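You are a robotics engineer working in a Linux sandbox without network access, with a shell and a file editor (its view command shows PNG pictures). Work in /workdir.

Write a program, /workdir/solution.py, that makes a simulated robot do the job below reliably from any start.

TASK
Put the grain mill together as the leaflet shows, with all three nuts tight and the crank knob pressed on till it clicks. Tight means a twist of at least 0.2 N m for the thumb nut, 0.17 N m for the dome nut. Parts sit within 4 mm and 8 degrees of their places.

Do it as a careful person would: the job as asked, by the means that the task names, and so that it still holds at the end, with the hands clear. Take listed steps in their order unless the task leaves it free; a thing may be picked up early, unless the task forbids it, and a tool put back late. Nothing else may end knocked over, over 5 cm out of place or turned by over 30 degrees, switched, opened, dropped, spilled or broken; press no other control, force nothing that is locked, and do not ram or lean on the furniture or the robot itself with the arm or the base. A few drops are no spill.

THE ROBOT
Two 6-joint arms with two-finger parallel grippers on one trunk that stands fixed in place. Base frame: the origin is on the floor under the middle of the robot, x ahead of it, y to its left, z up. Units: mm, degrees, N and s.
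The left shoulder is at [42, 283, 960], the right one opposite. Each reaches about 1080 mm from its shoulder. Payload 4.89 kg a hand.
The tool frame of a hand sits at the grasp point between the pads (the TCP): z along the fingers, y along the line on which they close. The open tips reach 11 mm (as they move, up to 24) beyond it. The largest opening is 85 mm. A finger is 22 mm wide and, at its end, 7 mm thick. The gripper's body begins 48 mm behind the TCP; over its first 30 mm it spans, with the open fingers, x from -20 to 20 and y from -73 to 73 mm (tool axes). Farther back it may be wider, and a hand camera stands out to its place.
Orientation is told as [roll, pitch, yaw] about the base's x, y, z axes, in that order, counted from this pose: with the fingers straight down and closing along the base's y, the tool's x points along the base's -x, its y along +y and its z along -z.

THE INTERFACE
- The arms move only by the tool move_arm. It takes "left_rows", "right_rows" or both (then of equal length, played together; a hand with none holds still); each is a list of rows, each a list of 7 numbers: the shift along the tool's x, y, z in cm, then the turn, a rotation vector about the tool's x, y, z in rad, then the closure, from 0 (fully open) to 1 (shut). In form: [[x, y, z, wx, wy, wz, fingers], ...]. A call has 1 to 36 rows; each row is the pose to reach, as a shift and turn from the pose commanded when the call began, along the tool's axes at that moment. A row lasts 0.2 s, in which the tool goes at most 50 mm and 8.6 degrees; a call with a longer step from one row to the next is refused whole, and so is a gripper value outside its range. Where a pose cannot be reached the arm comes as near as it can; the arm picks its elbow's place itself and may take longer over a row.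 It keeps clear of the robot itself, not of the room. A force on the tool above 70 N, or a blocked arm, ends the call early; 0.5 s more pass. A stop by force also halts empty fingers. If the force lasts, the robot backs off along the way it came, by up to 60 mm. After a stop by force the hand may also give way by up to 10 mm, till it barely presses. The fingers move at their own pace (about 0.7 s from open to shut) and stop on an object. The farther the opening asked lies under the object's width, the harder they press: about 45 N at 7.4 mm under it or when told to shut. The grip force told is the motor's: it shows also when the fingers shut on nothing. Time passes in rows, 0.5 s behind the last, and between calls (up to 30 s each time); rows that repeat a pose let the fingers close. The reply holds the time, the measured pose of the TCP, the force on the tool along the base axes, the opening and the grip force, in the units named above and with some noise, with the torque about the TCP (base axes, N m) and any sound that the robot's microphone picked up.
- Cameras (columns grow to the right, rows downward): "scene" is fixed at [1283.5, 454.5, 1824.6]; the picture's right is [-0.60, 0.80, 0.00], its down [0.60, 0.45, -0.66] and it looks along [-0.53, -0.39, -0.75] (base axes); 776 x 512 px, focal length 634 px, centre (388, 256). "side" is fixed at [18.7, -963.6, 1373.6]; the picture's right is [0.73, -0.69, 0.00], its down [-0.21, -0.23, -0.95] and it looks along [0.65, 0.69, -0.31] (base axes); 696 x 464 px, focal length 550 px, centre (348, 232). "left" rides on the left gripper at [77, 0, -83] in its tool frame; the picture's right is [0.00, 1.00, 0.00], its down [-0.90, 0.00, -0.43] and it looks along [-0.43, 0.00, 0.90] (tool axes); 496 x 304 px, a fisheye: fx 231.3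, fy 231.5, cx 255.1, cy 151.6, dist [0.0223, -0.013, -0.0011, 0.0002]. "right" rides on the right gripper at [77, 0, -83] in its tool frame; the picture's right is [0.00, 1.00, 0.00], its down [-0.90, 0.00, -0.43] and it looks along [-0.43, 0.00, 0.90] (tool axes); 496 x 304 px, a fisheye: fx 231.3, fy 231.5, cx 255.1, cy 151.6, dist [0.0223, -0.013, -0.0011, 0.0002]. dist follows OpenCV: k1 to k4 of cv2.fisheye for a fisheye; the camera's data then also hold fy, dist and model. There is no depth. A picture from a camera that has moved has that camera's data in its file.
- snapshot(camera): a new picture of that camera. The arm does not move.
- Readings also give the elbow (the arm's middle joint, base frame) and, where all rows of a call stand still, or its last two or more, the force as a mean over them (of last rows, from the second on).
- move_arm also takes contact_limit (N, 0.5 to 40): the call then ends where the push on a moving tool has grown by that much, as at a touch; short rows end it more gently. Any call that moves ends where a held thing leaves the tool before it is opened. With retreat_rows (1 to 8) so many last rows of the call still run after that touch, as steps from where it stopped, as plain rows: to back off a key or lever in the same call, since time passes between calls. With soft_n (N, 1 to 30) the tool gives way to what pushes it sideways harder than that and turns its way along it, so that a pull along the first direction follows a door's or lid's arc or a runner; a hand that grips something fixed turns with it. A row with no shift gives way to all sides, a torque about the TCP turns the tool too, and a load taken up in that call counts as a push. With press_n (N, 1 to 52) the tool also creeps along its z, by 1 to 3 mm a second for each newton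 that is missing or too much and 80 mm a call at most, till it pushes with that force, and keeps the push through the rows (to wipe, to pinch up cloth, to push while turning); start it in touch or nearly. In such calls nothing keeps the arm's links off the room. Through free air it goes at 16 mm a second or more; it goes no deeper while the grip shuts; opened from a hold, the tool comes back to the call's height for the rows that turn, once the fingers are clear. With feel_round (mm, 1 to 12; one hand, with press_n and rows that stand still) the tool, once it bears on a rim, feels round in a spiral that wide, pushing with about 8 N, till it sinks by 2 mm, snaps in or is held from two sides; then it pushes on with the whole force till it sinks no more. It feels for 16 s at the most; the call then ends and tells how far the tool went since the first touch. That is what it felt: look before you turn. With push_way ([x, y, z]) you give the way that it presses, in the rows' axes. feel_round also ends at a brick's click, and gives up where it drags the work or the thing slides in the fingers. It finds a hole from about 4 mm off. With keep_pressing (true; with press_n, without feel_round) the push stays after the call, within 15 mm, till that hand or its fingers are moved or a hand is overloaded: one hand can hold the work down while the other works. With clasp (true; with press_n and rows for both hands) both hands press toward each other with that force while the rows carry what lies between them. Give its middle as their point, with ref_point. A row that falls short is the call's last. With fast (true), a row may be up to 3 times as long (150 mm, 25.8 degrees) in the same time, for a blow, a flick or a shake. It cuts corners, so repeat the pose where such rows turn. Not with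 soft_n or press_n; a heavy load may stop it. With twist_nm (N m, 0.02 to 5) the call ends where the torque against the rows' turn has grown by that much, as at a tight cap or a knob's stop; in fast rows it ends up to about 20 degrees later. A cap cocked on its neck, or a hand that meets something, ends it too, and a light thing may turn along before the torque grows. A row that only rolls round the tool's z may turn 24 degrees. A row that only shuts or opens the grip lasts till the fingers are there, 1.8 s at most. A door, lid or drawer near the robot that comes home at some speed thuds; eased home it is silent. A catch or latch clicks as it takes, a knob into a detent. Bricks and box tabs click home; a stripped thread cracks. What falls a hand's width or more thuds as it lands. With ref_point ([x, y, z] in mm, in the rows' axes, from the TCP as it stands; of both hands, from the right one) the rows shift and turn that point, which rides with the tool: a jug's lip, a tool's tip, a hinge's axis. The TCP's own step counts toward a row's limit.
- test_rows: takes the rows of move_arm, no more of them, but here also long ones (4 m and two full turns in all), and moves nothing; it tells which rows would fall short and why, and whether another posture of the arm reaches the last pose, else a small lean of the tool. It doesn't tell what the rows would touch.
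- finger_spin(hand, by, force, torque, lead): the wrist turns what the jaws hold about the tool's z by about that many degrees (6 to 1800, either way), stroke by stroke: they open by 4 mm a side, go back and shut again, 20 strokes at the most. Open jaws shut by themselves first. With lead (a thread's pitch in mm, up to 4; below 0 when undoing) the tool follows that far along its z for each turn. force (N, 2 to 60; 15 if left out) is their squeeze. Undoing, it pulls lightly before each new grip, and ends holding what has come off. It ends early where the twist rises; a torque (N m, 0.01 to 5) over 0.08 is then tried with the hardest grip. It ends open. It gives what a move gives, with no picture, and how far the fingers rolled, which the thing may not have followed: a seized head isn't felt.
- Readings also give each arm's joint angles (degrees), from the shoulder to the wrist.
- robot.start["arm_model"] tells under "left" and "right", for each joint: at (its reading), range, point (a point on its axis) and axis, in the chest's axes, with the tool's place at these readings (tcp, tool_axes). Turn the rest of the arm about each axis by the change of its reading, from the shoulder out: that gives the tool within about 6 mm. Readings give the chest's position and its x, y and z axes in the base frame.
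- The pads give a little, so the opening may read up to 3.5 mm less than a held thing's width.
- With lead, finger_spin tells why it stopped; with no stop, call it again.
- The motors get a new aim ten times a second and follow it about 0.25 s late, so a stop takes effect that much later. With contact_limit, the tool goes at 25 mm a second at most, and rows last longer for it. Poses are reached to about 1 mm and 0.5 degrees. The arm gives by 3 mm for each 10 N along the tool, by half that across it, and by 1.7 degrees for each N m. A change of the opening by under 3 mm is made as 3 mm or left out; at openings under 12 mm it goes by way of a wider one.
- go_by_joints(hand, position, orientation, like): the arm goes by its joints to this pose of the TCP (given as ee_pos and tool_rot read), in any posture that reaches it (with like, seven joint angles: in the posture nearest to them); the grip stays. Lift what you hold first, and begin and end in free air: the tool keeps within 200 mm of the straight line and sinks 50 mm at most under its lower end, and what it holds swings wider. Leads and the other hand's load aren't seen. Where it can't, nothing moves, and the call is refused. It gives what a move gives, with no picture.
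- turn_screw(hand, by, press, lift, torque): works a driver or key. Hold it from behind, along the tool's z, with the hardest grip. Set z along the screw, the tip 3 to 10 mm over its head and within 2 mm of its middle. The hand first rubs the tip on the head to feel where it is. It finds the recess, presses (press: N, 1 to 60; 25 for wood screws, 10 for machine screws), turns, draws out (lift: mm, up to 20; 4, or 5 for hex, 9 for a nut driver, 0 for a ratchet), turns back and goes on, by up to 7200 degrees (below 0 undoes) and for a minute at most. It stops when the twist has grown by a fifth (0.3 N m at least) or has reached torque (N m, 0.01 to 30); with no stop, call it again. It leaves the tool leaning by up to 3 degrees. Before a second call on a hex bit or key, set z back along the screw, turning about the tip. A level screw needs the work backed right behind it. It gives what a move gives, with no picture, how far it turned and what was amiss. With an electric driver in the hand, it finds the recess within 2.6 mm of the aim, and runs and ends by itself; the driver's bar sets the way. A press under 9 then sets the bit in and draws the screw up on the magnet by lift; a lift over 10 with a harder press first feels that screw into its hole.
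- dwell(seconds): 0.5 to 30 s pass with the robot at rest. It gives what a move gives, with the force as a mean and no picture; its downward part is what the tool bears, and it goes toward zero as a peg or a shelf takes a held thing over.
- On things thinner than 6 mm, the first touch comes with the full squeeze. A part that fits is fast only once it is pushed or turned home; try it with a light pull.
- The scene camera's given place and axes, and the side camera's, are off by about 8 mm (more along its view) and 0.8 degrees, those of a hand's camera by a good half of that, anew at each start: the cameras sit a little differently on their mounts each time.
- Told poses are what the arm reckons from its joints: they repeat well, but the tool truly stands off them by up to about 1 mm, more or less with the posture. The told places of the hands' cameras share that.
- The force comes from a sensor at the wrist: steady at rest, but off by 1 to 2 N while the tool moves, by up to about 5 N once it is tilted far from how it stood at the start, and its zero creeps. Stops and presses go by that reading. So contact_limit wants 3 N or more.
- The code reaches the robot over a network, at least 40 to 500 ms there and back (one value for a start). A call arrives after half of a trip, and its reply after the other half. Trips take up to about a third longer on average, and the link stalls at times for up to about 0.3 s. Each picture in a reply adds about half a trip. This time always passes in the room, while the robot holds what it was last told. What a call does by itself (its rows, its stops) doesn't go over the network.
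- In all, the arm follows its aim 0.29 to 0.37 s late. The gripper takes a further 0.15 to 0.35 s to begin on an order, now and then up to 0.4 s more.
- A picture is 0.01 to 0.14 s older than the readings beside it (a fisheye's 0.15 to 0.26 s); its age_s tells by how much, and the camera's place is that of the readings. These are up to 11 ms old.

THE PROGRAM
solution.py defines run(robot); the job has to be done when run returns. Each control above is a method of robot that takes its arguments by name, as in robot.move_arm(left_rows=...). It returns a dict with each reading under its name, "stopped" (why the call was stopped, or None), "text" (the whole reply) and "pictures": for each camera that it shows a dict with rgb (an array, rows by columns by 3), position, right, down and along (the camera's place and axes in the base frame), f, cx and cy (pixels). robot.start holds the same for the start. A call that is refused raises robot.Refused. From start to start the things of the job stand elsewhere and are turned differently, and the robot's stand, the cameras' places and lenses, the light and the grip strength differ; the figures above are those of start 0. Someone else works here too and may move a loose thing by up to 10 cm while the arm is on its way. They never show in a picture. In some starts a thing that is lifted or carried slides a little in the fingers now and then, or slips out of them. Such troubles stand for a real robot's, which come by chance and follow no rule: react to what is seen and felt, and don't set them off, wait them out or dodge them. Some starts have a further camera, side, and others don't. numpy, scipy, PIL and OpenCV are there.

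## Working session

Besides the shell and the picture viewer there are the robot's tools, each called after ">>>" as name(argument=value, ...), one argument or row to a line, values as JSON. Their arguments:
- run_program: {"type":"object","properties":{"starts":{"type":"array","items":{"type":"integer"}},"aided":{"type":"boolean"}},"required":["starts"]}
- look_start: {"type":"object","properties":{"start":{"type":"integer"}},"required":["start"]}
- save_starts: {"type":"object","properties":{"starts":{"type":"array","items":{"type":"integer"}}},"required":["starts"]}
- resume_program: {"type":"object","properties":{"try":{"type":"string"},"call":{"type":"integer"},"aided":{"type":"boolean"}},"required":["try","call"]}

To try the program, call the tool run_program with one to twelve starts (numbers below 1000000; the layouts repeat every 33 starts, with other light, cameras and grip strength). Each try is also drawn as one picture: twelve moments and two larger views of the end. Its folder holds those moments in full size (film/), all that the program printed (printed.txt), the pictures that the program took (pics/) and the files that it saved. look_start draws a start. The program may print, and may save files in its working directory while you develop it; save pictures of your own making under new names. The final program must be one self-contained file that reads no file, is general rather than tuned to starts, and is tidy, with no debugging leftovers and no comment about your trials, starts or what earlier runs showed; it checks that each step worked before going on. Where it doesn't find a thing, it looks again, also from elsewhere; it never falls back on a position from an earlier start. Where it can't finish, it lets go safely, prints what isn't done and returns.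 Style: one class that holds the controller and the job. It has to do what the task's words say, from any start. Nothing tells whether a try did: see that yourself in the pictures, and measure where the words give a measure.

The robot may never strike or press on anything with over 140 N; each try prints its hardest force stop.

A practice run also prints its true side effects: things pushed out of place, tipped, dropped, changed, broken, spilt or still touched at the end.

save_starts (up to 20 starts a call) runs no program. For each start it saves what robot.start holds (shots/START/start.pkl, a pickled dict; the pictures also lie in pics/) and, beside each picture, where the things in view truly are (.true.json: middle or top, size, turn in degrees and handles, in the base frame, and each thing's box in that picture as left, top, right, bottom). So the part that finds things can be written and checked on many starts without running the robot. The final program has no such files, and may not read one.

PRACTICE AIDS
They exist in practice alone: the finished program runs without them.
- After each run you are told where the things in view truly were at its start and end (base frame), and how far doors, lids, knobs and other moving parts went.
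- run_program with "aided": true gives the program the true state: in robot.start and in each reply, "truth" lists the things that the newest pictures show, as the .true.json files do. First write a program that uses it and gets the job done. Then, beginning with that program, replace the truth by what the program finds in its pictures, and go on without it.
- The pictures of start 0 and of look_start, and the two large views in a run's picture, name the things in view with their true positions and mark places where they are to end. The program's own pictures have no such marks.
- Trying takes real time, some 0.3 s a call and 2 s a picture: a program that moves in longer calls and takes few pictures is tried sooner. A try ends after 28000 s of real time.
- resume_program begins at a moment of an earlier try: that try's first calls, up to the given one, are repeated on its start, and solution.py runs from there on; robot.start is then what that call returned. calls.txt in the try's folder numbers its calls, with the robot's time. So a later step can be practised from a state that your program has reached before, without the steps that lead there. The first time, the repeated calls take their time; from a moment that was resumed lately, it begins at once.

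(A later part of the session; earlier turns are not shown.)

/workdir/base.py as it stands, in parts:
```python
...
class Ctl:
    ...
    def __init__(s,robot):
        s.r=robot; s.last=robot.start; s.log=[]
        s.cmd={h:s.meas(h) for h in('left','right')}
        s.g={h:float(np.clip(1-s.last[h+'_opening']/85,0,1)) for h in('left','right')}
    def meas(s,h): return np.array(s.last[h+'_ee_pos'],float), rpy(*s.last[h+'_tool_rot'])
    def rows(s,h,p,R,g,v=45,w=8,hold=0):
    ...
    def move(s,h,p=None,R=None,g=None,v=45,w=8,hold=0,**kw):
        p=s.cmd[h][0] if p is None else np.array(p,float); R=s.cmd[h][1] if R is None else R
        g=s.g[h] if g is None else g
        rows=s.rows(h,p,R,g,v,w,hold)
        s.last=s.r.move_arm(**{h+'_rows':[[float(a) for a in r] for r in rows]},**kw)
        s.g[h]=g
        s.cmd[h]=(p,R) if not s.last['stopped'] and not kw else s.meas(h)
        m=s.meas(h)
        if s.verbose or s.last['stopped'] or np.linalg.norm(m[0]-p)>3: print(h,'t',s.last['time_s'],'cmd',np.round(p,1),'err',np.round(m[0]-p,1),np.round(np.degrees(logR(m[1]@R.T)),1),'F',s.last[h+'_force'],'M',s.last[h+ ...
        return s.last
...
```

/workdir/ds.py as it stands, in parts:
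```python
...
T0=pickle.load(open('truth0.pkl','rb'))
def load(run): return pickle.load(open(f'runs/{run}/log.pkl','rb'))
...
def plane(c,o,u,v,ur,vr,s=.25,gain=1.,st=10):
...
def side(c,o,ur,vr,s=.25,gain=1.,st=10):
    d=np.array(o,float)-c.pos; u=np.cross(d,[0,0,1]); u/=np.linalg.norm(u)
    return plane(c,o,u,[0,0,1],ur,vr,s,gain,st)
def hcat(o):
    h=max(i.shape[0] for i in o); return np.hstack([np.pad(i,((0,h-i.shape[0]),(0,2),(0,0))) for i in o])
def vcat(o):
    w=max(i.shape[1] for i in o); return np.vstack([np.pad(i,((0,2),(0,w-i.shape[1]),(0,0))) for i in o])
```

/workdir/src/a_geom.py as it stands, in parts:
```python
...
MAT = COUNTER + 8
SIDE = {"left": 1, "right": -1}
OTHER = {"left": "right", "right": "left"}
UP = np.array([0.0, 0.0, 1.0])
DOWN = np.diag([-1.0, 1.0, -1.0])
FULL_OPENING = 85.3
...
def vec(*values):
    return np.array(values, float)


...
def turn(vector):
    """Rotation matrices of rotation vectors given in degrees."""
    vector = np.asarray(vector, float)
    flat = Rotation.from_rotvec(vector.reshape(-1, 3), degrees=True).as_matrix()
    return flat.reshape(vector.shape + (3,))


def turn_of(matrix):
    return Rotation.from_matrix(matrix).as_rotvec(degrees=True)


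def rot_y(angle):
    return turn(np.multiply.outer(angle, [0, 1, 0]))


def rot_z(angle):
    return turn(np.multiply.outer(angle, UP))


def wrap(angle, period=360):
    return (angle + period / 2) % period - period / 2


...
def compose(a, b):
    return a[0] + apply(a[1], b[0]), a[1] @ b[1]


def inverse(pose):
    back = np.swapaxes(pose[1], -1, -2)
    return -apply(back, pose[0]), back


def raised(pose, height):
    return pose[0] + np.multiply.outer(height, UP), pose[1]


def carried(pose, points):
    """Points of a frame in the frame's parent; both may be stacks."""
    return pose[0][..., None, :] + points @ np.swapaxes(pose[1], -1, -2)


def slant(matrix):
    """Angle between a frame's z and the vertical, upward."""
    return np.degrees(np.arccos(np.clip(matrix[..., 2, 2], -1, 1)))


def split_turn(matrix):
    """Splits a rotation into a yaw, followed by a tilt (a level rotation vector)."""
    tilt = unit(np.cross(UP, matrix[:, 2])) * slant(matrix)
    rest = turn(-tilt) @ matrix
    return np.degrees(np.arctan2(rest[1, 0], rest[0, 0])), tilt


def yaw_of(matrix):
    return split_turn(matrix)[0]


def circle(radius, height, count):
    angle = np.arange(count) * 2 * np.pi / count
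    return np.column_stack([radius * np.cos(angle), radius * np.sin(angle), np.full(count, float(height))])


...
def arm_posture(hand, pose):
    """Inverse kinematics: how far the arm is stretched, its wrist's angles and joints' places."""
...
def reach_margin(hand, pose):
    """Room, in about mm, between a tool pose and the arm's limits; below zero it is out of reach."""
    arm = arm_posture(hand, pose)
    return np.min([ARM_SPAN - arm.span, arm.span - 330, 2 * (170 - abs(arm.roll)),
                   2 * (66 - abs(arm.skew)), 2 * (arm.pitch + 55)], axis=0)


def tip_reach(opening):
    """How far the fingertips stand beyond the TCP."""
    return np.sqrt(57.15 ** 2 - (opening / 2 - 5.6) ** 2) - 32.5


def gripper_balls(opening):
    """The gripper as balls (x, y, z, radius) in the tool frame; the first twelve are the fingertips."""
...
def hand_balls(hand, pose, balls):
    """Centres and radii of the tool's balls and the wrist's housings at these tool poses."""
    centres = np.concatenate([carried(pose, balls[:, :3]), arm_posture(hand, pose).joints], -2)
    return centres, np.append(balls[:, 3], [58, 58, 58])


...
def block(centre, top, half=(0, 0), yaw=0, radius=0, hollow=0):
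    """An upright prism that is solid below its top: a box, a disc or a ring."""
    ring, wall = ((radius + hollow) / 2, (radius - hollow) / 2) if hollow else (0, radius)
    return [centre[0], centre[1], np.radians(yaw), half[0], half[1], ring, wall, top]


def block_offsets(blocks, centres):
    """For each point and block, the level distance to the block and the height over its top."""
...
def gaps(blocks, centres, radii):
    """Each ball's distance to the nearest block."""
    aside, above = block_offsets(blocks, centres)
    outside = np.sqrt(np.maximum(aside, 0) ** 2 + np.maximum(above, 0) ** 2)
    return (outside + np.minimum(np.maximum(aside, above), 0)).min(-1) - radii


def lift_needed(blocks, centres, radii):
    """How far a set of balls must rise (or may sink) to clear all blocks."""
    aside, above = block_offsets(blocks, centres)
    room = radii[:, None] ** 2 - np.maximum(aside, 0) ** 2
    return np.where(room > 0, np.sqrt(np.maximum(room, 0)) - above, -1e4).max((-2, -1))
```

```bash
cd /workdir && cat > src/e_motion.py <<'EOF'


class Trouble(Exception):
    """A step did not work out."""


PARKED = {hand: (vec(430, 430 * side, 1180), DOWN) for hand, side in SIDE.items()}


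class MillJob:
    """Controls the arms and works through the leaflet."""

    def __init__(self, robot):
        self.robot = robot
        self.state = robot.start
        self.closure = {hand: float(np.clip(1 - self.opening(hand) / FULL_OPENING, 0, 1)) for hand in SIDE}
        self.held = {hand: None for hand in SIDE}
        self.parts = {name: Record(name=name, kind=KINDS[kind], pose=None, fitted=False)
                      for name, kind in PART_KINDS.items()}
        self.fixtures = []

    # ------------------------------------------------------------ readings and moves

    def command(self, control, **arguments):
        self.state = getattr(self.robot, control)(**arguments)
        return self.state["stopped"]

    def pose(self, hand):
        angles = self.state[hand + "_tool_rot"]
        return vec(*self.state[hand + "_ee_pos"]), Rotation.from_euler("xyz", angles, degrees=True).as_matrix() @ DOWN

    def opening(self, hand):
        return self.state[hand + "_opening"]

    def force(self, hand):
        return vec(*self.state[hand + "_force"])

    def play(self, paths, **options):
        """Sends each hand along its stack of poses, a row for each; tells why it was stopped."""
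        done, total = 0, len(next(iter(paths.values()))[0])
        while done < total:
            rows = {}
            for hand, (positions, matrices) in paths.items():
                shift, matrix = compose(inverse(self.pose(hand)), (positions[done:done + 36], matrices[done:done + 36]))
                rows[hand] = np.column_stack([shift / 10, np.radians(turn_of(matrix)),
                                              np.full(len(shift), self.closure[hand])])
            wide = np.max([np.linalg.norm(row[:, 3:6], axis=1) for row in rows.values()], axis=0) > 2.9
            count = int(wide.argmax()) if wide.any() else len(wide)
            stopped = self.command("move_arm", **{hand + "_rows": row[:count].tolist() for hand, row in rows.items()},
                                   **options)
            done += count
            if stopped:
                return stopped
            if done < total and any(np.linalg.norm(self.pose(hand)[0] - path[0][done]) > 49
                                    or np.linalg.norm(turn_of(self.pose(hand)[1].T @ path[1][done])) > 8.5
                                    for hand, path in paths.items()):
                return "fell short"
        return None

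    @staticmethod
    def paced(ways, rest):
        """Turns ways (positions, matrices, mm per row) into rows that start and end gently."""
        clocks = {}
        for hand, (positions, matrices, pace) in ways.items():
            angles = np.linalg.norm(turn_of(np.swapaxes(matrices[:-1], 1, 2) @ matrices[1:]), axis=1)
            costs = np.maximum(np.linalg.norm(np.diff(positions, axis=0), axis=1) / pace, angles / 7.5)
            clocks[hand] = np.append(0, np.cumsum(costs + 1e-6))
        longest = max(clock[-1] for clock in clocks.values())
        if longest < 1:
            speeds = [1] + [0] * rest
        else:
            speeds = [0.5] + [1] * int(np.ceil(longest - 1.2)) + [0.5, 0.2] + [0] * rest
        share = np.cumsum(speeds) / np.sum(speeds)
        paths = {}
        for hand, (positions, matrices, _) in ways.items():
            place = np.interp(share * clocks[hand][-1], clocks[hand], np.arange(len(positions)))
            index = np.minimum(place.astype(int), len(positions) - 2)
            part = (place - index)[:, None]
            step = turn_of(np.swapaxes(matrices[index], 1, 2) @ matrices[index + 1])
            paths[hand] = (positions[index] + part * (positions[index + 1] - positions[index]),
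                           matrices[index] @ turn(part * step))
        return paths

    def glide(self, goals, pace=25.0, rest=1, **options):
        """Moves the hands on straight lines, at pace mm per row."""
        ways = {hand: (np.array([self.pose(hand)[0], goal[0]]), np.array([self.pose(hand)[1], goal[1]]), pace)
                for hand, goal in goals.items()}
        return self.play(self.paced(ways, rest), **options)

    def shift(self, hand, by, pace=25.0, **options):
        position, matrix = self.pose(hand)
        return self.glide({hand: (position + by, matrix)}, pace, **options)

    def miss(self, hand, goal):
        position, matrix = self.pose(hand)
        return np.linalg.norm(position - goal[0]) + np.linalg.norm(turn_of(matrix.T @ goal[1]))

    def settle(self, hand, goal, within=0.45):
        """Takes out what is left between a hand and its goal."""
        for _ in range(3):
            if self.miss(hand, goal) < within:
                break
            self.glide({hand: goal}, 10, rest=2)

    def set_jaws(self, hand, opening):
        self.closure[hand] = float(np.clip(1 - opening / FULL_OPENING, 0, 1))
        self.command("move_arm", **{hand + "_rows": [[0] * 6 + [self.closure[hand]]] * 2})

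    # ------------------------------------------------------------ free travel

    def blocks(self, without=()):
        """Everything that stands in the hands' way."""
        held = [hold.part.name for hold in self.held.values() if hold]
        blocks = [block((700, 0), COUNTER, half=(2000, 2000), radius=1)] + list(self.fixtures)
        for part in self.parts.values():
            if part.pose is not None and part.name not in held and part.name not in without:
                blocks += part_blocks(part.kind, part.pose)
        return np.array(blocks)

    def tool_balls(self, hand):
        """The gripper as it is now, and what it holds."""
        hold = self.held[hand]
        balls = gripper_balls(np.clip(self.opening(hand), 0, FULL_OPENING))
        if hold:
            return np.vstack([balls, np.column_stack([carried(hold.pose, hold.part.kind.balls[:, :3]),
                                                      hold.part.kind.balls[:, 3]])])
        return np.vstack([balls, gripper_balls(FULL_OPENING * (1 - self.closure[hand]))])

    def route(self, hand, goal):
        """A way to the goal over everything between, upright at both ends; None if out of reach."""
        start = self.pose(hand)
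        (yaw, tilt), (end_yaw, end_tilt) = split_turn(start[1] @ DOWN), split_turn(goal[1] @ DOWN)
        blocks, balls = self.blocks(), self.tool_balls(hand)
        length = np.linalg.norm((goal[0] - start[0])[:2])
        for spin in sorted(wrap(end_yaw - yaw) + vec(0, 360, -360), key=abs):
            effort = length + 2 * abs(spin) + 2 * np.linalg.norm(end_tilt - tilt)
            share = np.linspace(0, 1, int(effort / 10) + 2)
            matrices = turn(tilt + np.outer(share, end_tilt - tilt)) @ rot_z(yaw + share * spin) @ DOWN
            positions = start[0] + np.outer(share, goal[0] - start[0])
            roll = arm_posture(hand, (positions, matrices)).roll
            if abs(np.diff(roll)).max() > 90:
                continue
            centres, radii = hand_balls(hand, (positions, matrices), balls)
            for margin in (28, 18, 10, 5):
                heights = positions[:, 2] + np.maximum(lift_needed(blocks, centres, radii + margin), 0)
                heights = (heights - effort * abs(share[:, None] - share)).max(1)
                heights = np.minimum(np.maximum.accumulate(heights), np.maximum.accumulate(heights[::-1])[::-1])
                way = np.column_stack([positions[:, :2], heights])
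                if reach_margin(hand, (way, matrices)).min() > -3:
                    pace = np.concatenate([[22], np.full(len(share) - 1, 42 if margin > 15 else 20), [22]])
                    return np.vstack([start[0], way, goal[0]]), np.concatenate([[start[1]], matrices, [goal[1]]]), pace
        return None

    def travel(self, goals, rest=1):
        """Brings the hands to their goals through free air."""
        for _ in range(3):
            ways = {hand: self.route(hand, goal) for hand, goal in goals.items()}
            if any(way is None for way in ways.values()):
                raise Trouble("no free way to a pose")
            stopped = self.play(self.paced(ways, rest))
            if stopped and stopped != "fell short":
                raise Trouble("stopped on the way: " + stopped)
            if all(self.miss(hand, goal) < 9 for hand, goal in goals.items()):
                return
        raise Trouble("a pose was not reached")

    def park(self, hand):
        if self.miss(hand, PARKED[hand]) > 30:
            self.travel({hand: PARKED[hand]}, rest=0)

    # ------------------------------------------------------------ planning grips

    def room(self, hand, poses, openings, blocks):
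        """Least distance between the gripper and the blocks; the tips may come 4 mm nearer."""
        balls = [gripper_balls(opening) for opening in openings]
        for ball in balls:
            ball[:12, 3] -= 4
        centres, radii = hand_balls(hand, poses, np.vstack(balls))
        blocks = blocks[block_offsets(blocks, poses[0].mean(0))[0] < 330]
        return np.concatenate([gaps(blocks, centres[k:k + 64], radii).min(-1) for k in range(0, len(centres), 64)])

    def rate(self, hand, poses, openings, blocks, rise):
        """Scores tool poses by the room round the gripper and the reach up to rise over them."""
        reach = np.minimum(reach_margin(hand, poses), reach_margin(hand, raised(poses, rise)))
        score = np.full(len(reach), -np.inf)
        fine = reach > 0
        if fine.any():
            room = self.room(hand, (poses[0][fine], poses[1][fine]), openings, blocks)
            score[fine] = np.where(room > 2, -60 / np.clip(room, 1, 12) - 120 / np.minimum(reach[fine] + 10, 60), -np.inf)
        return score

    def plan_grip(self, part, seats, hands=tuple(SIDE), rise=30):
        """The best hand and grip to take a part from where it lies to one of the seats."""
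        kind, best = part.kind, None
        blocks = self.blocks(without=[part.name])
        openings = (kind.width, kind.width + kind.play)
        spins = (np.zeros((len(kind.spins), 3)), rot_z(kind.spins))
        goals = [compose(seat, spins) for seat in seats]
        goals = np.concatenate([goal[0] for goal in goals]), np.concatenate([goal[1] for goal in goals])
        starts = compose(part.pose, spins)
        for hand in hands:
            for grip in sorted(kind.grips, key=lambda grip: grip.cost):
                if best and best.score > -grip.cost - 14:
                    break
                takes, puts = compose(starts, grip.pose), compose(goals, grip.pose)
                put = self.rate(hand, puts, openings, blocks, rise)
                if put.max() == -np.inf:
                    continue
                take = self.rate(hand, takes, openings, blocks, 60) - (slant(takes[1] @ DOWN) / 40) ** 2
                roll = arm_posture(hand, takes).roll[:, None], arm_posture(hand, puts).roll
                score = take[:, None] + put - grip.cost - (abs(roll[0] - roll[1]) + abs(roll[0]) / 2) / 120
                i, j = np.unravel_index(score.argmax(), score.shape)
                if score[i, j] > (best.score if best else -np.inf):
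                    best = Record(score=score[i, j], hand=hand, grip=grip, take=(takes[0][i], takes[1][i]),
                                  start=(starts[0][i], starts[1][i]), goal=(goals[0][j], goals[1][j]))
        return best
EOF
cat > src/b_parts.py <<'EOF'


# ---------------------------------------------------------------- the parts
# A part's frame has its origin under its middle, z up as it sits in the mill.

def grip_at(point, width, lean=0.0, yaw=0.0, cost=0.0, depth=11.0):
    """A grip whose pads hold this point of the part, depth mm behind their tips."""
    matrix = rot_z(yaw) @ rot_y(lean) @ DOWN
    return Record(pose=(vec(*point) - matrix[:, 2] * (tip_reach(width) - depth), matrix), lean=lean, cost=cost)


def side_grips(width, floors, leans, walls=(0,), shifts=(0,), yaws=(0,)):
    """Grips across a part, or on its wall, with the pads' lowest corner at one of the floors."""
    grips = []
    for rank, floor in enumerate(floors):
        for lean in leans:
            angle = np.radians(lean)
            height = floor + 11 * (np.cos(angle) + abs(np.sin(angle)))
            grips += [grip_at(rot_z(yaw) @ vec(shift * np.sign(lean), wall, height), width, lean, yaw,
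                              abs(lean) / 15 + 2 * rank + shift / 2)
                      for wall in walls for shift in shifts for yaw in yaws if lean or not shift]
    return grips


def round_kind(radius, height, width, grips, hollow=0, play=14, spins=np.arange(0.0, 360, 15)):
    size = min(radius / 2, 6)
    rings = [circle(radius - size, z, int(radius / size * 3)) for z in (size, height - size)]
    balls = np.column_stack([np.vstack(rings), np.full(2 * len(rings[0]), size * 1.2)])
    return Record(width=width, play=play, grips=grips, spins=spins, balls=balls, height=height,
                  solids=[Record(centre=vec(0, 0, height / 2), half=vec(0, 0, height / 2), radius=radius, hollow=hollow)])


def box(low, high, radius=0):
    low, high = vec(*low), vec(*high)
    return Record(centre=(low + high) / 2, half=(high - low) / 2, radius=radius, hollow=0)


def boxy_kind(solids, width, grips, spins, play=14):
    balls = []
    for solid in solids:
        axes = [np.linspace(-half, half, int(half / 10) + 2) if half else [0] for half in solid.half]
        points = np.stack(np.meshgrid(*axes), -1).reshape(-1, 3)
        balls += [(*(solid.centre + point), solid.radius + 1) for point in points]
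    return Record(width=width, play=play, grips=grips, spins=vec(*spins), balls=np.array(balls), solids=solids,
                  height=max(solid.centre[2] + solid.half[2] for solid in solids))


def part_blocks(kind, pose):
    blocks = []
    for solid in kind.solids:
        centre, axis = carried(pose, solid.centre[None])[0], pose[1][:, 2]
        top = centre[2] + abs(pose[1][2]) @ solid.half + solid.radius * np.linalg.norm(axis[:2])
        along = pose[1][:, 0] if solid.half[0] else axis
        yaw = np.degrees(np.arctan2(along[1], along[0]))
        half = abs(rot_z(-yaw) @ pose[1])[:2] @ solid.half
        if solid.radius and abs(axis[2]) < 0.5:
            blocks.append(block(centre, top, half + vec(abs(axis[2]), 1) * solid.radius, yaw))
        else:
            blocks.append(block(centre, top, half, yaw, solid.radius, solid.hollow))
    return blocks


POST = 62.0
LEANS = (0, -15, 15, -25, 30, 45, 60)
KINDS = {
    "body": boxy_kind([box((-75, -75, 0), (75, 75, 74))] + [box((x, 0, 74), (x, 0, 197), 4) for x in (-POST, POST)],
                      8, [], [0]),
    "bed stone": round_kind(35, 20, 70, side_grips(70, [4], LEANS), play=15),
    "spring": round_kind(12, 20, 24, side_grips(24, [11], LEANS)),
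    "runner stone": round_kind(35, 22, 70, side_grips(70, [4], LEANS), play=15),
    "spindle": boxy_kind([box((0, 0, 0), (0, 0, 177), 5.5)], 10, side_grips(10, [128], (0, -30, 30, -45, 45, 60)),
                         (0, 90, 180, 270), play=24),
    "feed cone": round_kind(15, 22, 30, side_grips(30, [2], (-20, -25, -30, 30, 45, 60))),
    "casing": round_kind(50, 50, 10, side_grips(10, [26], (-45, -30, 30, 45, 60), walls=(-45, 45)), 40, play=16),
    "hopper": round_kind(54, 57, 2, side_grips(2, [48], (-45, -30, -20, 20, 30, 45), walls=(-53, 53)), 50, play=14),
    "bridge": boxy_kind([box((-75, -13, 0), (75, 13, 10))], 26,
                        [grip_at((x, 0, 12.5), 26, lean, yaw, abs(lean) / 15) for x in (-31, 31)
                         for lean in (0, -15, 15) for yaw in (0, 180)], (0, 180)),
    "thumb nut": round_kind(13, 15, 26, side_grips(26, [4], [0])),
    "bushing": round_kind(12, 19, 24, side_grips(24, [11], LEANS)),
    "collar": round_kind(10, 20, 20, side_grips(20, [4], LEANS)),
    "crank": boxy_kind([box((-56, -11, 0), (56, 11, 10)), box((45, 0, 10), (45, 0, 30), 4)], 22,
                       [grip_at((x, 0, 11), 22, lean, yaw, abs(lean) / 15) for x in (-20,)
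                        for lean in (0, -15, 15) for yaw in (0, 180)], (0,)),
    "dome nut": round_kind(12, 21, 24, side_grips(24, [3], [0])),
    "knob": round_kind(13, 40, 26, side_grips(26, [20], LEANS)),
    "tray": boxy_kind([box((-48, -46.5, 0), (48, 76.5, 42)), box((-56, -56.5, 0), (56, -46.5, 46))], 10, [], (0,)),
}
PART_KINDS = {name: name for name in KINDS if name != "thumb nut"}
PART_KINDS.update({"first thumb nut": "thumb nut", "second thumb nut": "thumb nut"})
EOF
python3 - <<'EOF'
import ds,cv2,numpy as np,pickle
C=pickle.load(open('cams0.pkl','rb'))
print(list(C))
for t in ds.T0[0]: print(t['name'],t['centre'])
EOF
```

```text
['survey', 'close', 'grip', 'gripown', 'bed stone pre', 'bed stone own', 'bed stone', 'runner stone pre', 'runner stone own', 'runner stone', 'mill spindle pre', 'mill spindle own', 'mill spindle', 'stone casing pre', 'stone casing own', 'stone casing', 'grain hopper pre', 'grain hopper own', 'grain hopper', 'flour tray pre', 'flour tray own', 'flour tray', 'body', 'oa', 'osmall', 'osmall2', 'oknob', 'onuts', 'ocrank', 'orunner', 'obed', 'ohopper', 'ocasing', 'otray', 'ospindle', 'obody']
mill body [737.0, -29.0, 1013.0]
bed stone [659.0, 486.0, 933.0]
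mill spring [843.0, -343.0, 933.0]
runner stone [657.0, 344.0, 934.0]
mill spindle [810.0, 255.0, 1011.0]
feed cone [825.0, -290.0, 934.0]
stone casing [792.0, 355.0, 948.0]
grain hopper [792.0, 485.0, 951.0]
mill bridge [750.0, -163.0, 938.0]
bronze bushing [736.0, -334.0, 932.0]
nylon collar [762.0, -261.0, 933.0]
mill crank [740.0, -220.0, 948.0]
flour tray [751.0, 150.0, 946.0]
thumb nut [655.0, -266.0, 930.0]
thumb nut [673.0, -333.0, 930.0]
dome nut [775.0, -340.0, 933.0]
```

```bash
cd /workdir && python3 - <<'EOF'
import ds,cv2,numpy as np,pickle
from ds import *
C=pickle.load(open('cams0.pkl','rb'))
f=lambda c: c[0] if isinstance(c,list) else c
o=[side(f(C['obed']),(659,486,923),(-45,45),(-30,50),.3,1.3),side(f(C['orunner']),(657,344,923),(-45,45),(-30,50),.3,1.1),side(f(C['ohopper']),(792,485,923),(-62,62),(-30,95),.4,1.3),side(f(C['ocasing']),(792,355,923),(-62,62),(-30,95),.4,1.3)]
im=hcat(o)
im2=hcat([plane(f(C['ocrank']),(740,-220,941),(1,0,0),(0,1,0),(-90,95),(-25,85),.3,1.3),side(f(C['obody']),(737,-29,989),(-90,90),(-50,60),.3,1.2)])
cv2.imwrite('v.png',vcat([im,im2]))
EOF
```

```text
(no output)
```

View /workdir/v.png

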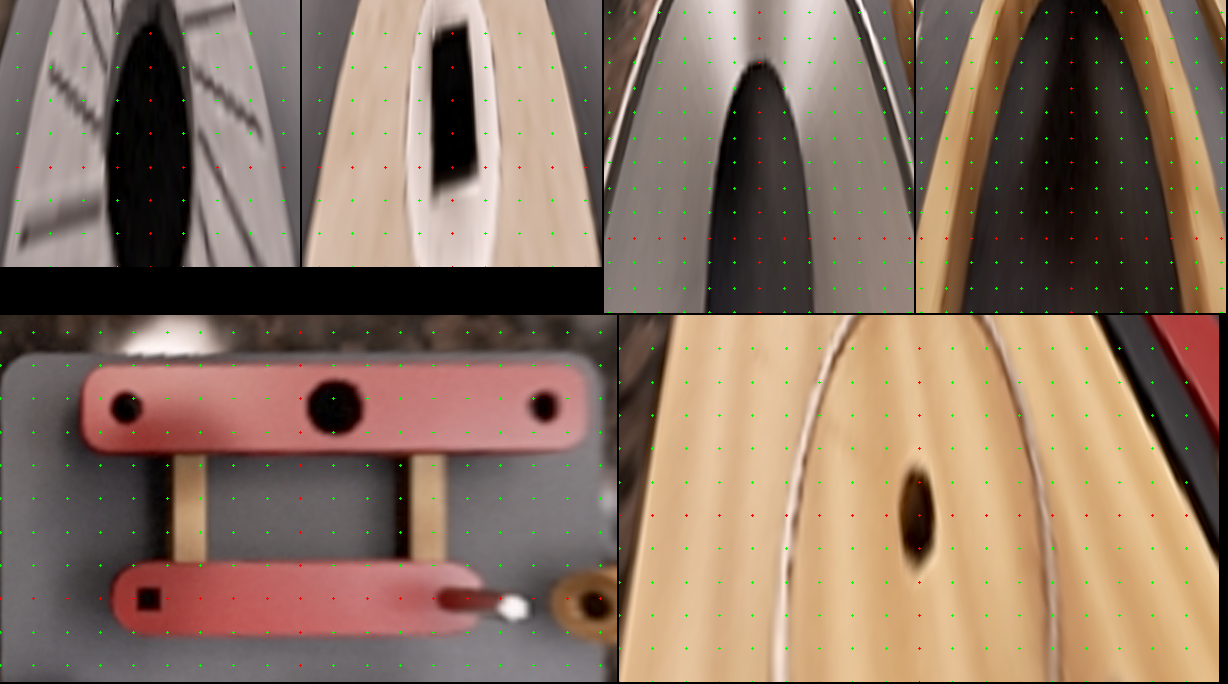

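```bash
cd /workdir && cat > src/x_dev.py <<'EOF'


# ======================= DEV ONLY =======================
import pickle, time, os
TRUTH_NAMES = {'mill body':'body','mill spring':'spring','mill spindle':'spindle','stone casing':'casing','grain hopper':'hopper','mill bridge':'bridge','bronze bushing':'bushing','nylon collar':'collar','mill crank':'crank','flour tray':'tray'}
def r1(v,d=1): return np.round(np.asarray(v,float),d).tolist()
class Dev(MillJob):
    calls=0; log=[]; verbose=0
    def command(self, control, **a):
        s=super().command(control, **a); self.calls+=1
        self.trace.append((self.calls,control,{k:v for k,v in a.items() if 'rows' not in k},{k:v for k,v in self.state.items() if k not in('pictures','truth')}))
        return s
    trace=[]
    def snap(self, cam, name=''):
        r=self.robot.snapshot(camera=cam); self.calls+=1
        if cam in SIDE: r['ee']=self.pose(cam); r['opening']=self.opening(cam)
        self.log.append((name,r)); return r
    def truth(self, r=None):
        r=r or self.snap('scene'); out={}
        for t in r['truth'] if isinstance(r['truth'],list) else r['truth']['things']:
            n=TRUTH_NAMES.get(t['name'],t['name'])
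            if n=='thumb nut': n='second thumb nut' if 'first thumb nut' in out else 'first thumb nut'
            out[n]=t
        return out
    def use_truth(self, T, names=None):
        for n,t in T.items():
            if n in self.parts and (names is None or n in names):
                p=self.parts[n]; p.pose=(vec(t['centre'][0],t['centre'][1],t['foot_top_z'][0]),rot_z(t['yaw']))
    def tell(self, hand, what=''):
        h=self.held[hand]; s=self.state
        where=compose(self.pose(hand),h.pose)[0]-self.parts['body'].pose[0] if h else self.pose(hand)[0]
        print(f"#{self.calls} t{s['time_s']:.0f} {what}",r1(where),'F',r1(s[hand+'_force']),'M',r1(s[hand+'_moment'],2),'op',s[hand+'_opening'],s[hand+'_grasp_force'],(s['stopped'] or '')[:60], self.extra())
    def extra(self):
        return ' | '.join(l for l in self.state['text'].split('\n') if not any(l.startswith(k) for k in('time','left','right','chest','stopped')))[:300]
    def show(self, name, T=None):
        T=T or self.truth(); t=T.get(name); b=self.parts['body'].pose[0]
        print('  truth',name,t and (r1(vec(*t['centre'])-b,0),r1(vec(*t['foot_top_z'])-915,0),t['yaw'],t['tilt']))
    def save(self, name):
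        pickle.dump({k:v for k,v in self.__dict__.items() if k not in('robot','state')},open(f'state_{name}.pkl','wb')); print('checkpoint',name,self.calls)
    def load(self, path):
        self.__dict__.update(pickle.load(open(path,'rb')))
    def dump(self):
        pickle.dump(self.log,open('log.pkl','wb')); pickle.dump(self.trace,open('trace.pkl','wb'))
    def seat(self, z, x=0, yaw=0):
        return compose(self.parts['body'].pose,(vec(x,0,z),rot_z(yaw)))
    def xpick(self, part, seats, hands=tuple(SIDE), rise=30):
        t=time.process_time(); plan=self.plan_grip(part,seats,hands,rise); hand=plan.hand
        print(part.name,hand,'lean',plan.grip.lean,'score',round(plan.score,1),'cpu',round(time.process_time()-t,1))
        self.park(OTHER[hand])
        self.closure[hand]=max(0,1-(part.kind.width+part.kind.play)/FULL_OPENING)
        self.travel({hand:raised(plan.take,45)}); self.settle(hand,raised(plan.take,45))
        if self.glide({hand:plan.take},10,contact_limit=10): self.tell(hand,'touch')
        self.settle(hand,plan.take)
        self.set_jaws(hand,0)
        tool=self.pose(hand)
        self.held[hand]=Record(part=part,pose=compose(inverse(plan.take),plan.start))
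        self.tell(hand,'grip')
        return hand,plan
    def over(self,hand,goal,h):
        return raised(compose(goal,inverse(self.held[hand].pose)),h)
    def xrelease(self,hand,play=None):
        hold=self.held[hand]; hold.part.pose=compose(self.pose(hand),hold.pose)
        self.set_jaws(hand,min(FULL_OPENING,hold.part.kind.width+(play or hold.part.kind.play))); self.held[hand]=None
        self.tell(hand,'open')
EOF
cat > src/y_exp.py <<'EOF'
def run(robot):
    j=Dev(robot)
    try:
        j.use_truth(j.truth(robot.start)); print(len([p for p in j.parts.values() if p.pose is not None]))
        b=j.parts['body'].pose[0]
        j.fixtures=[block((700,400),MAT,(130,420)),block((700,-300),MAT,(130,130)),block((950,-550),1150,(70,300))]
        for name,z,entry,rise in(('bed stone',74,4,30),('spring',76,20,30),('runner stone',94,4,30),('spindle',60,57,70)):
            part=j.parts[name]
            hand,plan=j.xpick(part,[j.seat(z)],rise=rise)
            goal=plan.goal
            if name=='runner stone': 
                ry=yaw_of(goal[1]); print('runner yaw',ry)
            if name=='spindle':
                goal=(goal[0],rot_z(yaw_of(goal[1])+wrap(ry-yaw_of(goal[1]),90)))
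            j.travel({hand:j.over(hand,goal,entry+6)}); j.settle(hand,j.over(hand,goal,entry+6)); j.tell(hand,'over')
            j.snap(hand,name+' over'); j.save(name.split()[0])
            s=j.glide({hand:j.over(hand,goal,entry-8)},1.2,contact_limit=5); j.tell(hand,'enter')
            if s and name=='spindle':
                j.command('move_arm',**{hand+'_rows':[[0]*6+[1]]*3},press_n=8,feel_round=4,push_way=list(j.pose(hand)[1].T@-UP)); j.tell(hand,'feel')
            s=j.glide({hand:j.over(hand,goal,-12)},2,contact_limit=6); j.tell(hand,'seat')
            j.snap(hand,name+' seated')
            j.xrelease(hand); j.shift(hand,40*UP); j.show(name,j.truth(j.snap(hand,name+' done')))
        j.save('end')
    finally: j.dump()
EOF
cat > mk.sh <<'EOF'
#!/bin/bash
cd /workdir/src && cat a_geom.py b_parts.py $(ls c_*.py d_*.py 2>/dev/null) e_motion.py $(ls f_*.py g_*.py h_*.py 2>/dev/null) x_dev.py ${1:-y_exp.py} > ../solution.py && cd .. && python3 -c "import solution"
EOF
chmod +x mk.sh && ./mk.sh && python3 - <<'EOF'
import pickle,json,time,numpy as np
from solution import *
class R: start=pickle.load(open('shots/9/start.pkl','rb'))
j=Dev(R); j.use_truth(j.truth({'truth':pickle.load(open('truth0.pkl','rb'))[9]}))
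j.fixtures=[block((700,400),MAT,(130,420)),block((700,-300),MAT,(130,130)),block((950,-550),1150,(70,300))]
for name,z,rise in(('bed stone',74,30),('spring',76,30),('runner stone',94,30),('spindle',60,70),('feed cone',116,130),('casing',74,170),('hopper',120,125),('bridge',172,70),('first thumb nut',182,30),('bushing',172,70),('collar',191,50),('crank',211,30),('dome nut',221,25)):
    t=time.time(); p=j.plan_grip(j.parts[name],[j.seat(z,{'crank':45,'first thumb nut':62}.get(name,0))],rise=rise)
    if not p: print(name,'none'); continue
    print(name,p.hand,p.grip.lean,round(p.score,1),round(time.time()-t,2),r1(p.take[0]),round(yaw_of(p.take[1]@DOWN)),round(yaw_of(compose(p.goal,p.grip.pose)[1]@DOWN)))
    t=time.time(); w=j.route(p.hand,raised(p.take,45)); print('   ',w and len(j.paced({'a':w},1)['a'][0]),round(time.time()-t,2))
    j.parts[name].pose=p.goal
EOF
```

```text
bed stone left 0 -19.6 0.04 [638.0, 456.0, 943.5] 18 -33
    16 0.01
spring none
runner stone left 0 -18.9 0.04 [618.0, 235.0, 943.5] -22 -48
    13 0.01
spindle left -30 -16.8 0.01 [765.2, 197.2, 1077.8] -2 -3
    14 0.01
feed cone right 30 -26.5 0.02 [770.4, -335.4, 951.2] 135 177
    22 0.01
casing none
hopper left -30 -16.9 0.03 [767.8, 366.6, 997.7] 7 -33
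    16 0.01
bridge right -15 -33.7 0.03 [665.6, -213.0, 958.2] 0 87
    19 0.01
first thumb nut right 0 -19.2 0.01 [664.0, -318.0, 951.2] 62 87
    14 0.01
bushing right 0 -20.4 0.03 [790.0, -279.0, 958.3] 70 87
    21 0.01
collar right 0 -22.5 0.03 [675.0, -390.0, 951.5] -15 12
    15 0.01
crank right 0 -14.9 0.01 [670.0, -270.0, 957.4] 0 -93
    15 0.01
dome nut right 0 -20.9 0.01 [725.0, -390.0, 950.3] 60 87
    16 0.01
```

```bash
cd /workdir && sed -i 's/side_grips(10, \[26\]/side_grips(10, [42]/' src/b_parts.py && python3 - <<'EOF'
s=open('/workdir/src/y_exp.py').read()
s=s.replace("('spring',76,20,30)","('spring',85,10,30)").replace("""            j.xrelease(hand); j.shift""","""            if s: j.shift(hand,1.0*UP)
            j.xrelease(hand); j.shift""")
open('/workdir/src/y_exp.py','w').write(s)
EOF
./mk.sh
```

```text
(no output)
```

>>> run_program(
  starts=[9],
  aided=true,
)

```text
start 9: the program ran to its end; ended at 155 s after 87 calls; force stops 0; side effects: none; picture: runs/008_start9/film.png
truly, at the start (base frame, mm): mill body middle [669.0, -82.0, 1013.0], turned -93.0 degrees; bed stone middle [638.0, 456.0, 933.0], turned 108.0 degrees; mill spring middle [775.0, -390.0, 933.0], turned -90.0 degrees; runner stone middle [618.0, 235.0, 934.0], turned 23.0 degrees; mill spindle middle [772.0, 197.0, 1011.0], turned -92.0 degrees; feed cone middle [775.0, -340.0, 934.0], turned -90.0 degrees; stone casing middle [775.0, 281.0, 948.0], turned -85.0 degrees; grain hopper middle [768.0, 420.0, 951.0], turned -68.0 degrees; mill bridge middle [700.0, -213.0, 938.0], turned 0.0 degrees; bronze bushing middle [790.0, -279.0, 932.0], turned 25.0 degrees; nylon collar middle [675.0, -390.0, 933.0], turned -90.0 degrees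; mill crank middle [690.0, -270.0, 948.0], turned 0.0 degrees; flour tray middle [676.0, 96.0, 946.0], turned 178.0 degrees; thumb nut middle [664.0, -318.0, 930.0], turned 47.0 degrees; thumb nut middle [625.0, -392.0, 930.0], turned -90.0 degrees; dome nut middle [725.0, -390.0, 933.0], turned -90.0 degrees
truly, at the end (base frame, mm): mill body middle [668.0, -82.0, 1013.0], turned -93.0 degrees; bed stone middle [669.0, -82.0, 1000.0], turned 57.0 degrees; mill spring middle [669.0, -82.0, 1000.0], turned -64.0 degrees; runner stone middle [670.0, -82.0, 1021.0], turned -2.0 degrees; mill spindle middle [669.0, -82.0, 1080.0], turned -120.0 degrees; feed cone middle [775.0, -340.0, 934.0], turned -90.0 degrees; stone casing middle [775.0, 281.0, 948.0], turned -85.0 degrees; grain hopper middle [768.0, 420.0, 951.0], turned -68.0 degrees; mill bridge middle [700.0, -213.0, 938.0], turned 0.0 degrees; bronze bushing middle [790.0, -279.0, 932.0], turned 25.0 degrees; nylon collar middle [675.0, -390.0, 933.0], turned -90.0 degrees; mill crank middle [690.0, -270.0, 948.0], turned 0.0 degrees; flour tray middle [676.0, 96.0, 946.0], turned 178.0 degrees; thumb nut middle [664.0, -318.0, 930.0], turned 47.0 degrees; thumb nut middle [625.0, -392.0, 930.0], turned -90.0 degrees; dome nut middle [725.0, -390.0, 933.0], turned -90.0 degrees
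force on the tool changed 
#17 t34 seat [0.7, 0.1, 75.4] F [0.0, 0.2, 0.7] M [-0.03, -0.01, 0.01] op 70.0 20.8 stopped in row 5 (left hand): the force on the tool changed  
#20 t37 open [669.8, -81.7, 1011.7] F [0.3, -0.3, 0.4] M [0.06, 0.03, 0.0] op 84.5 0.1  
  truth bed stone ([0.0, 0.0, 85.0], [75.0, 95.0], 57.0, 0)
spring right lean -15 score -23.7 cpu 0.0
#28 t53 touch [771.8, -393.0, 964.6] F [-1.4, 0.0, 0.3] M [0.0, -0.19, -0.02] op 38.1 0.1 stopped in row 8 (right hand): the force on the tool changed 
#32 t59 grip [105.7, -308.3, 6.9] F [-2.0, 0.3, 1.4] M [-0.07, -0.23, -0.06] op 23.1 20.5  
#36 t67 over [0.1, -0.3, 100.6] F [-1.3, -0.2, 0.3] M [0.01, -0.18, -0.02] op 23.1 21.0  
checkpoint spring 37
#38 t71 enter [-0.3, 0.3, 88.0] F [-1.3, -0.3, 0.8] M [0.01, -0.17, -0.03] op 23.1 21.0  
#39 t73 seat [-0.3, 0.4, 83.0] F [-1.1, 0.3, 2.0] M [-0.07, -0.14, -0.03] op 23.1 20.8 stopped in row 7 (right hand): the force on the tool changed 
#42 t76 open [667.7, -84.9, 1036.4] F [-1.3, 0.5, 1.1] M [-0.12, -0.16, -0.05] op 37.6 0.0  
  truth spring ([0.0, 0.0, 85.0], [75.0, 95.0], -64.0, 0)
runner stone right lean -15 score -20.6 cpu 0.1
#53 t95 grip [-51.2, 316.4, 8.1] F [-1.8, 0.2, 0.4] M [-0.03, -0.25, -0.07] op 69.3 20.7  
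runner yaw 57.00000000000001
#57 t104 over [-0.7, 0.4, 104.2] F [-1.4, 0.5, -2.1] M [-0.07, -0.17, -0.04] op 69.3 20.8  
checkpoint runner 58
#59 t107 enter [0.3, -0.1, 95.6] F [-1.3, 0.2, -0.9] M [-0.07, -0.14, -0.03] op 69.3 21.1 stopped in row 12 (right hand): the force on the tool change 
#60 t108 seat [0.4, -0.1, 95.6] F [-1.2, 0.2, -0.7] M [-0.06, -0.14, -0.03] op 69.3 21.0 stopped in row 4 (right hand): the force on the tool changed 
#63 t112 open [668.8, -82.9, 1034.9] F [-0.4, -0.1, 1.5] M [-0.02, -0.02, 0.0] op 84.7 0.2  
  truth runner stone ([1.0, 1.0, 106.0], [95.0, 117.0], -2.0, 0)
spindle left lean -30 score -16.8 cpu 0.0
#75 t133 grip [104.3, 279.6, 7.7] F [-0.1, -0.3, 1.2] M [0.0, 0.06, 0.04] op 9.9 20.7  
#79 t142 over [1.0, -0.7, 123.3] F [-0.4, 0.8, 0.1] M [-0.08, 0.02, -0.02] op 9.9 20.6  
checkpoint spindle 80
#81 t146 enter [-0.5, 0.4, 109.1] F [1.4, -0.1, -1.0] M [-0.04, -0.02, 0.01] op 9.9 20.0  
#82 t150 seat [0.5, 0.8, 76.5] F [1.3, 1.2, 1.8] M [-0.05, -0.01, -0.02] op 9.9 20.8 stopped in row 21 (left hand): the force on the tool changed 
#85 t153 open [662.8, -78.3, 1147.2] F [0.7, 0.2, 1.1] M [-0.01, 0.14, 0.0] op 34.1 0.1  
  truth spindle ([0.0, 0.0, 165.0], [76.0, 254.0], -120.0, 2)
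checkpoint end 87
```

```bash
cd /workdir && cat > tr.py <<'EOF'
import sys,pickle,glob
run=glob.glob(f'runs/{sys.argv[1]}*')[0]; a,b=int(sys.argv[2]),int(sys.argv[3]); h=sys.argv[4]
for n,c,o,s in pickle.load(open(run+'/trace.pkl','rb')):
    if a<=n<=b: print(n,s['time_s'],c[:5],s[h+'_ee_pos'],s[h+'_tool_rot'],s[h+'_force'],s[h+'_opening'],s[h+'_grasp_force'],o or '',(s['stopped'] or '')[-int(sys.argv[5]) if len(sys.argv)>5 else -90:])
EOF
python3 tr.py 008 24 41 right; python3 tr.py 008 75 83 left; cat runs/008*/printed.txt | head -8; sed -n 26,30p runs/008*/calls.txt | cut -c1-300
```

```text
24 46.6 move_ [772.1, -392.3, 1005.2] [-0.1, -15.0, 45.0] [-2.5, 1.7, 1.8] 37.6 0.1  
25 48.0 move_ [772.7, -393.1, 1005.3] [-0.1, -15.0, 44.9] [-2.9, 1.4, 1.6] 37.6 0.1  
26 49.4 move_ [772.8, -391.9, 1005.3] [0.0, -15.1, 44.9] [-2.4, 1.1, 1.1] 38.1 0.1  
27 50.7 move_ [772.8, -391.9, 1005.3] [0.0, -15.1, 44.9] [-2.6, 1.2, 0.6] 38.1 0.0  
28 53.4 move_ [771.8, -393.0, 964.6] [0.0, -14.8, 45.4] [-1.4, 0.0, 0.3] 38.1 0.1 {'contact_limit': 10}  as was asked; the commanded pose now lies on the row's line, as far along as the tool got
29 54.8 move_ [772.3, -392.0, 960.9] [0.0, -14.8, 44.9] [-2.2, 0.4, 1.1] 38.1 0.0  
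30 56.1 move_ [772.9, -392.4, 960.7] [-0.4, -15.1, 45.1] [-1.5, 2.2, 3.3] 38.1 0.1  
31 57.5 move_ [772.1, -392.9, 960.4] [-0.2, -14.9, 45.0] [-1.9, 1.8, 2.3] 38.1 0.0  
32 59.0 move_ [772.3, -393.1, 959.2] [0.4, -15.4, 44.9] [-2.0, 0.3, 1.4] 23.1 20.5  
33 63.4 move_ [667.6, -85.0, 1053.4] [0.2, -14.5, 72.2] [-1.1, -0.1, 0.6] 23.1 20.9  
34 64.7 move_ [667.5, -85.0, 1053.4] [-0.1, -15.3, 71.8] [-1.3, 0.4, 0.7] 23.1 20.8  
35 66.1 move_ [668.1, -85.6, 1053.0] [0.0, -15.0, 72.1] [-1.5, -0.1, 0.5] 23.1 21.6  
36 67.4 move_ [668.0, -85.6, 1052.9] [0.0, -15.0, 72.1] [-1.3, -0.2, 0.3] 23.1 21.0  
38 71.3 move_ [667.7, -85.0, 1040.3] [0.1, -15.0, 72.1] [-1.3, -0.3, 0.8] 23.1 21.0 {'contact_limit': 5} 
39 73.2 move_ [667.6, -84.9, 1035.3] [0.0, -15.0, 72.1] [-1.1, 0.3, 2.0] 23.1 20.8 {'contact_limit': 6}  as was asked; the commanded pose now lies on the row's line, as far along as the tool got
41 74.5 move_ [667.7, -84.9, 1036.3] [0.1, -15.0, 72.1] [-1.5, 0.4, 0.6] 23.1 20.9  
75 133.3 move_ [765.1, 197.6, 1077.5] [0.1, -30.5, -2.0] [-0.1, -0.3, 1.2] 9.9 20.7  
76 137.7 move_ [662.5, -78.6, 1193.6] [0.0, -29.9, -33.2] [0.2, 0.5, 0.6] 9.9 20.6  
77 139.0 move_ [663.4, -78.1, 1193.0] [0.0, -29.9, -33.2] [0.3, 0.9, 0.7] 9.9 20.6  
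78 140.4 move_ [663.5, -78.3, 1192.5] [0.0, -29.9, -32.7] [-0.3, 1.1, 0.7] 9.9 21.0  
79 141.8 move_ [663.5, -78.2, 1193.1] [-0.1, -30.4, -33.1] [-0.4, 0.8, 0.1] 9.9 20.6  
81 145.6 move_ [662.7, -78.1, 1178.9] [0.1, -30.0, -33.2] [1.4, -0.1, -1.0] 9.9 20.0 {'contact_limit': 5} 
82 150.3 move_ [663.5, -77.9, 1146.3] [0.2, -30.0, -33.2] [1.3, 1.2, 1.8] 9.9 20.8 {'contact_limit': 6}  as was asked; the commanded pose now lies on the row's line, as far along as the tool got
16
bed stone left lean 0 score -19.6 cpu 0.0
#10 t20 grip [-31.1, 538.0, 7.7] F [0.1, 0.3, 0.1] M [-0.08, -0.03, 0.02] op 70.0 21.0  
#14 t29 over [-0.6, 0.0, 84.2] F [0.3, 0.7, -1.5] M [-0.09, 0.03, 0.0] op 70.0 20.7  
checkpoint bed 15
#16 t32 enter [0.6, 0.1, 75.4] F [0.0, 0.4, 0.2] M [-0.07, 0.0, 0.0] op 70.0 20.8 stopped in row 12 (left hand): the force on the tool changed 
#17 t34 seat [0.7, 0.1, 75.4] F [0.0, 0.2, 0.7] M [-0.03, -0.01, 0.01] op 70.0 20.8 stopped in row 5 (left hand): the force on the tool changed  
#20 t37 open [669.8, -81.7, 1011.7] F [0.3, -0.3, 0.4] M [0.06, 0.03, 0.0] op 84.5 0.1  
26 49.4 s move_arm
27 50.7 s move_arm
28 53.4 s move_arm
29 54.8 s move_arm
30 56.1 s move_arm
```

```bash
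cd /workdir && cat > src/y_servo.py <<'EOF'
def run(robot):
    j=Dev(robot); h='right'
    def raw(d,n=1,hold=0,**kw):
        R=DOWN
        rows=[list(R.T@vec(*d)*k/n/10)+[0,0,0,0] for k in range(1,n+1)]
        j.command('move_arm',right_rows=rows+[rows[-1]]*hold,**kw); cmd[:]+=d
        return rep()
    def rep(): return r1(j.pose(h)[0]-cmd)+r1(j.state['right_tool_rot'])
    cmd=j.pose(h)[0]
    print('dwell0'); j.command('dwell',seconds=1); print(rep())
    print('big',raw((200,-50,-100),6,1))
    for k in range(4): j.command('dwell',seconds=1); print(' dwell',rep())
    print('zero',[raw((0,0,0))[:3] for k in range(3)])
    for d in((.3,0,0),(-.3,0,0),(0,.3,0),(0,-.3,0)):
        print(d,[raw(d,1,1)[:3] for k in range(5)])
    print('down',[raw((0,0,-5),4,1)[:3] for k in range(4)])
    print('up',[raw((0,0,5),4,1)[:3] for k in range(3)])
    print('downc',[raw((0,0,-5),4,1,contact_limit=6)[:3] for k in range(3)])
    print('big',raw((-100,100,0),4,6))
    for k in range(2): j.command('dwell',seconds=1); print(' dwell',rep())
EOF
./mk.sh y_servo.py
```

```text
(no output)
```

>>> run_program(
  starts=[9],
)

```text
start 9: the program ran to its end; ended at 59 s after 42 calls; force stops 0; side effects: none; picture: runs/009_start9/film.png
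truly, at the start (base frame, mm): mill body middle [669.0, -82.0, 1013.0], turned -93.0 degrees; bed stone middle [638.0, 456.0, 933.0], turned 108.0 degrees; mill spring middle [775.0, -390.0, 933.0], turned -90.0 degrees; runner stone middle [618.0, 235.0, 934.0], turned 23.0 degrees; mill spindle middle [772.0, 197.0, 1011.0], turned -92.0 degrees; feed cone middle [775.0, -340.0, 934.0], turned -90.0 degrees; stone casing middle [775.0, 281.0, 948.0], turned -85.0 degrees; grain hopper middle [768.0, 420.0, 951.0], turned -68.0 degrees; mill bridge middle [700.0, -213.0, 938.0], turned 0.0 degrees; bronze bushing middle [790.0, -279.0, 932.0], turned 25.0 degrees; nylon collar middle [675.0, -390.0, 933.0], turned -90.0 degrees; mill crank middle [690.0, -270.0, 948.0], turned 0.0 degrees; flour tray middle [676.0, 96.0, 946.0], turned 178.0 degrees; thumb nut middle [664.0, -318.0, 930.0], turned 47.0 degrees; thumb nut middle [625.0, -392.0, 930.0], turned -90.0 degrees; dome nut middle [725.0, -390.0, 933.0], turned -90.0 degrees
truly, at the end (base frame, mm): mill body middle [669.0, -82.0, 1013.0], turned -93.0 degrees; bed stone middle [638.0, 456.0, 933.0], turned 108.0 degrees; mill spring middle [775.0, -390.0, 933.0], turned -90.0 degrees; runner stone middle [618.0, 235.0, 934.0], turned 23.0 degrees; mill spindle middle [772.0, 197.0, 1011.0], turned -92.0 degrees; feed cone middle [775.0, -340.0, 934.0], turned -90.0 degrees; stone casing middle [775.0, 281.0, 948.0], turned -85.0 degrees; grain hopper middle [768.0, 420.0, 951.0], turned -68.0 degrees; mill bridge middle [700.0, -213.0, 938.0], turned 0.0 degrees; bronze bushing middle [790.0, -279.0, 932.0], turned 25.0 degrees; nylon collar middle [675.0, -390.0, 933.0], turned -90.0 degrees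; mill crank middle [690.0, -270.0, 948.0], turned 0.0 degrees; flour tray middle [676.0, 96.0, 946.0], turned 178.0 degrees; thumb nut middle [664.0, -318.0, 930.0], turned 47.0 degrees; thumb nut middle [625.0, -392.0, 930.0], turned -90.0 degrees; dome nut middle [725.0, -390.0, 933.0], turned -90.0 degrees
dwell0
[0.0, 0.1, 0.0, 0.0, 0.1, 0.0]
big [-0.3, -0.5, -0.6, 0.0, 0.2, 0.0]
 dwell [-0.5, -0.3, -0.5, 0.0, 0.1, 0.0]
 dwell [-0.5, -0.3, -0.5, 0.0, 0.1, 0.0]
 dwell [-0.5, -0.3, -0.5, 0.0, 0.1, 0.0]
 dwell [-0.5, -0.3, -0.5, 0.0, 0.1, 0.0]
zero [[-0.5, -0.3, -0.5], [-0.5, -0.3, -0.5], [-0.5, -0.3, -0.5]]
(0.3, 0, 0) [[0.2, 0.4, -0.3], [0.0, 0.4, -0.4], [0.2, -0.2, -0.4], [-0.1, -0.1, -0.4], [-0.4, -0.1, -0.4]]
(-0.3, 0, 0) [[-0.1, -0.1, -0.4], [0.2, -0.1, -0.4], [0.5, -0.1, -0.4], [0.1, 0.6, -0.4], [0.4, 0.6, -0.4]]
(0, 0.3, 0) [[0.4, 0.3, -0.4], [0.4, -0.0, -0.4], [0.4, -0.3, -0.4], [-0.4, -0.1, -0.2], [0.1, 0.6, -0.1]]
(0, -0.3, 0) [[0.1, 0.9, -0.2], [-0.5, 0.3, 0.0], [0.5, -0.1, -0.1], [0.5, 0.2, -0.1], [0.5, 0.5, -0.1]]
down [[-0.3, -0.1, -0.6], [0.0, -0.3, -0.3], [-0.3, -0.1, -0.9], [-0.1, -0.3, -0.6]]
up [[0.1, -0.3, -0.9], [-0.2, -0.3, -1.1], [-0.1, -0.1, -0.4]]
downc [[-0.1, -0.2, -0.1], [-0.3, -0.3, -0.7], [-0.1, 0.0, -0.6]]
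big [0.0, -0.3, -0.3, 0.0, 0.1, 0.0]
 dwell [0.0, -0.3, -0.3, 0.0, 0.1, 0.0]
 dwell [0.0, -0.3, -0.3, 0.0, 0.1, 0.0]
```

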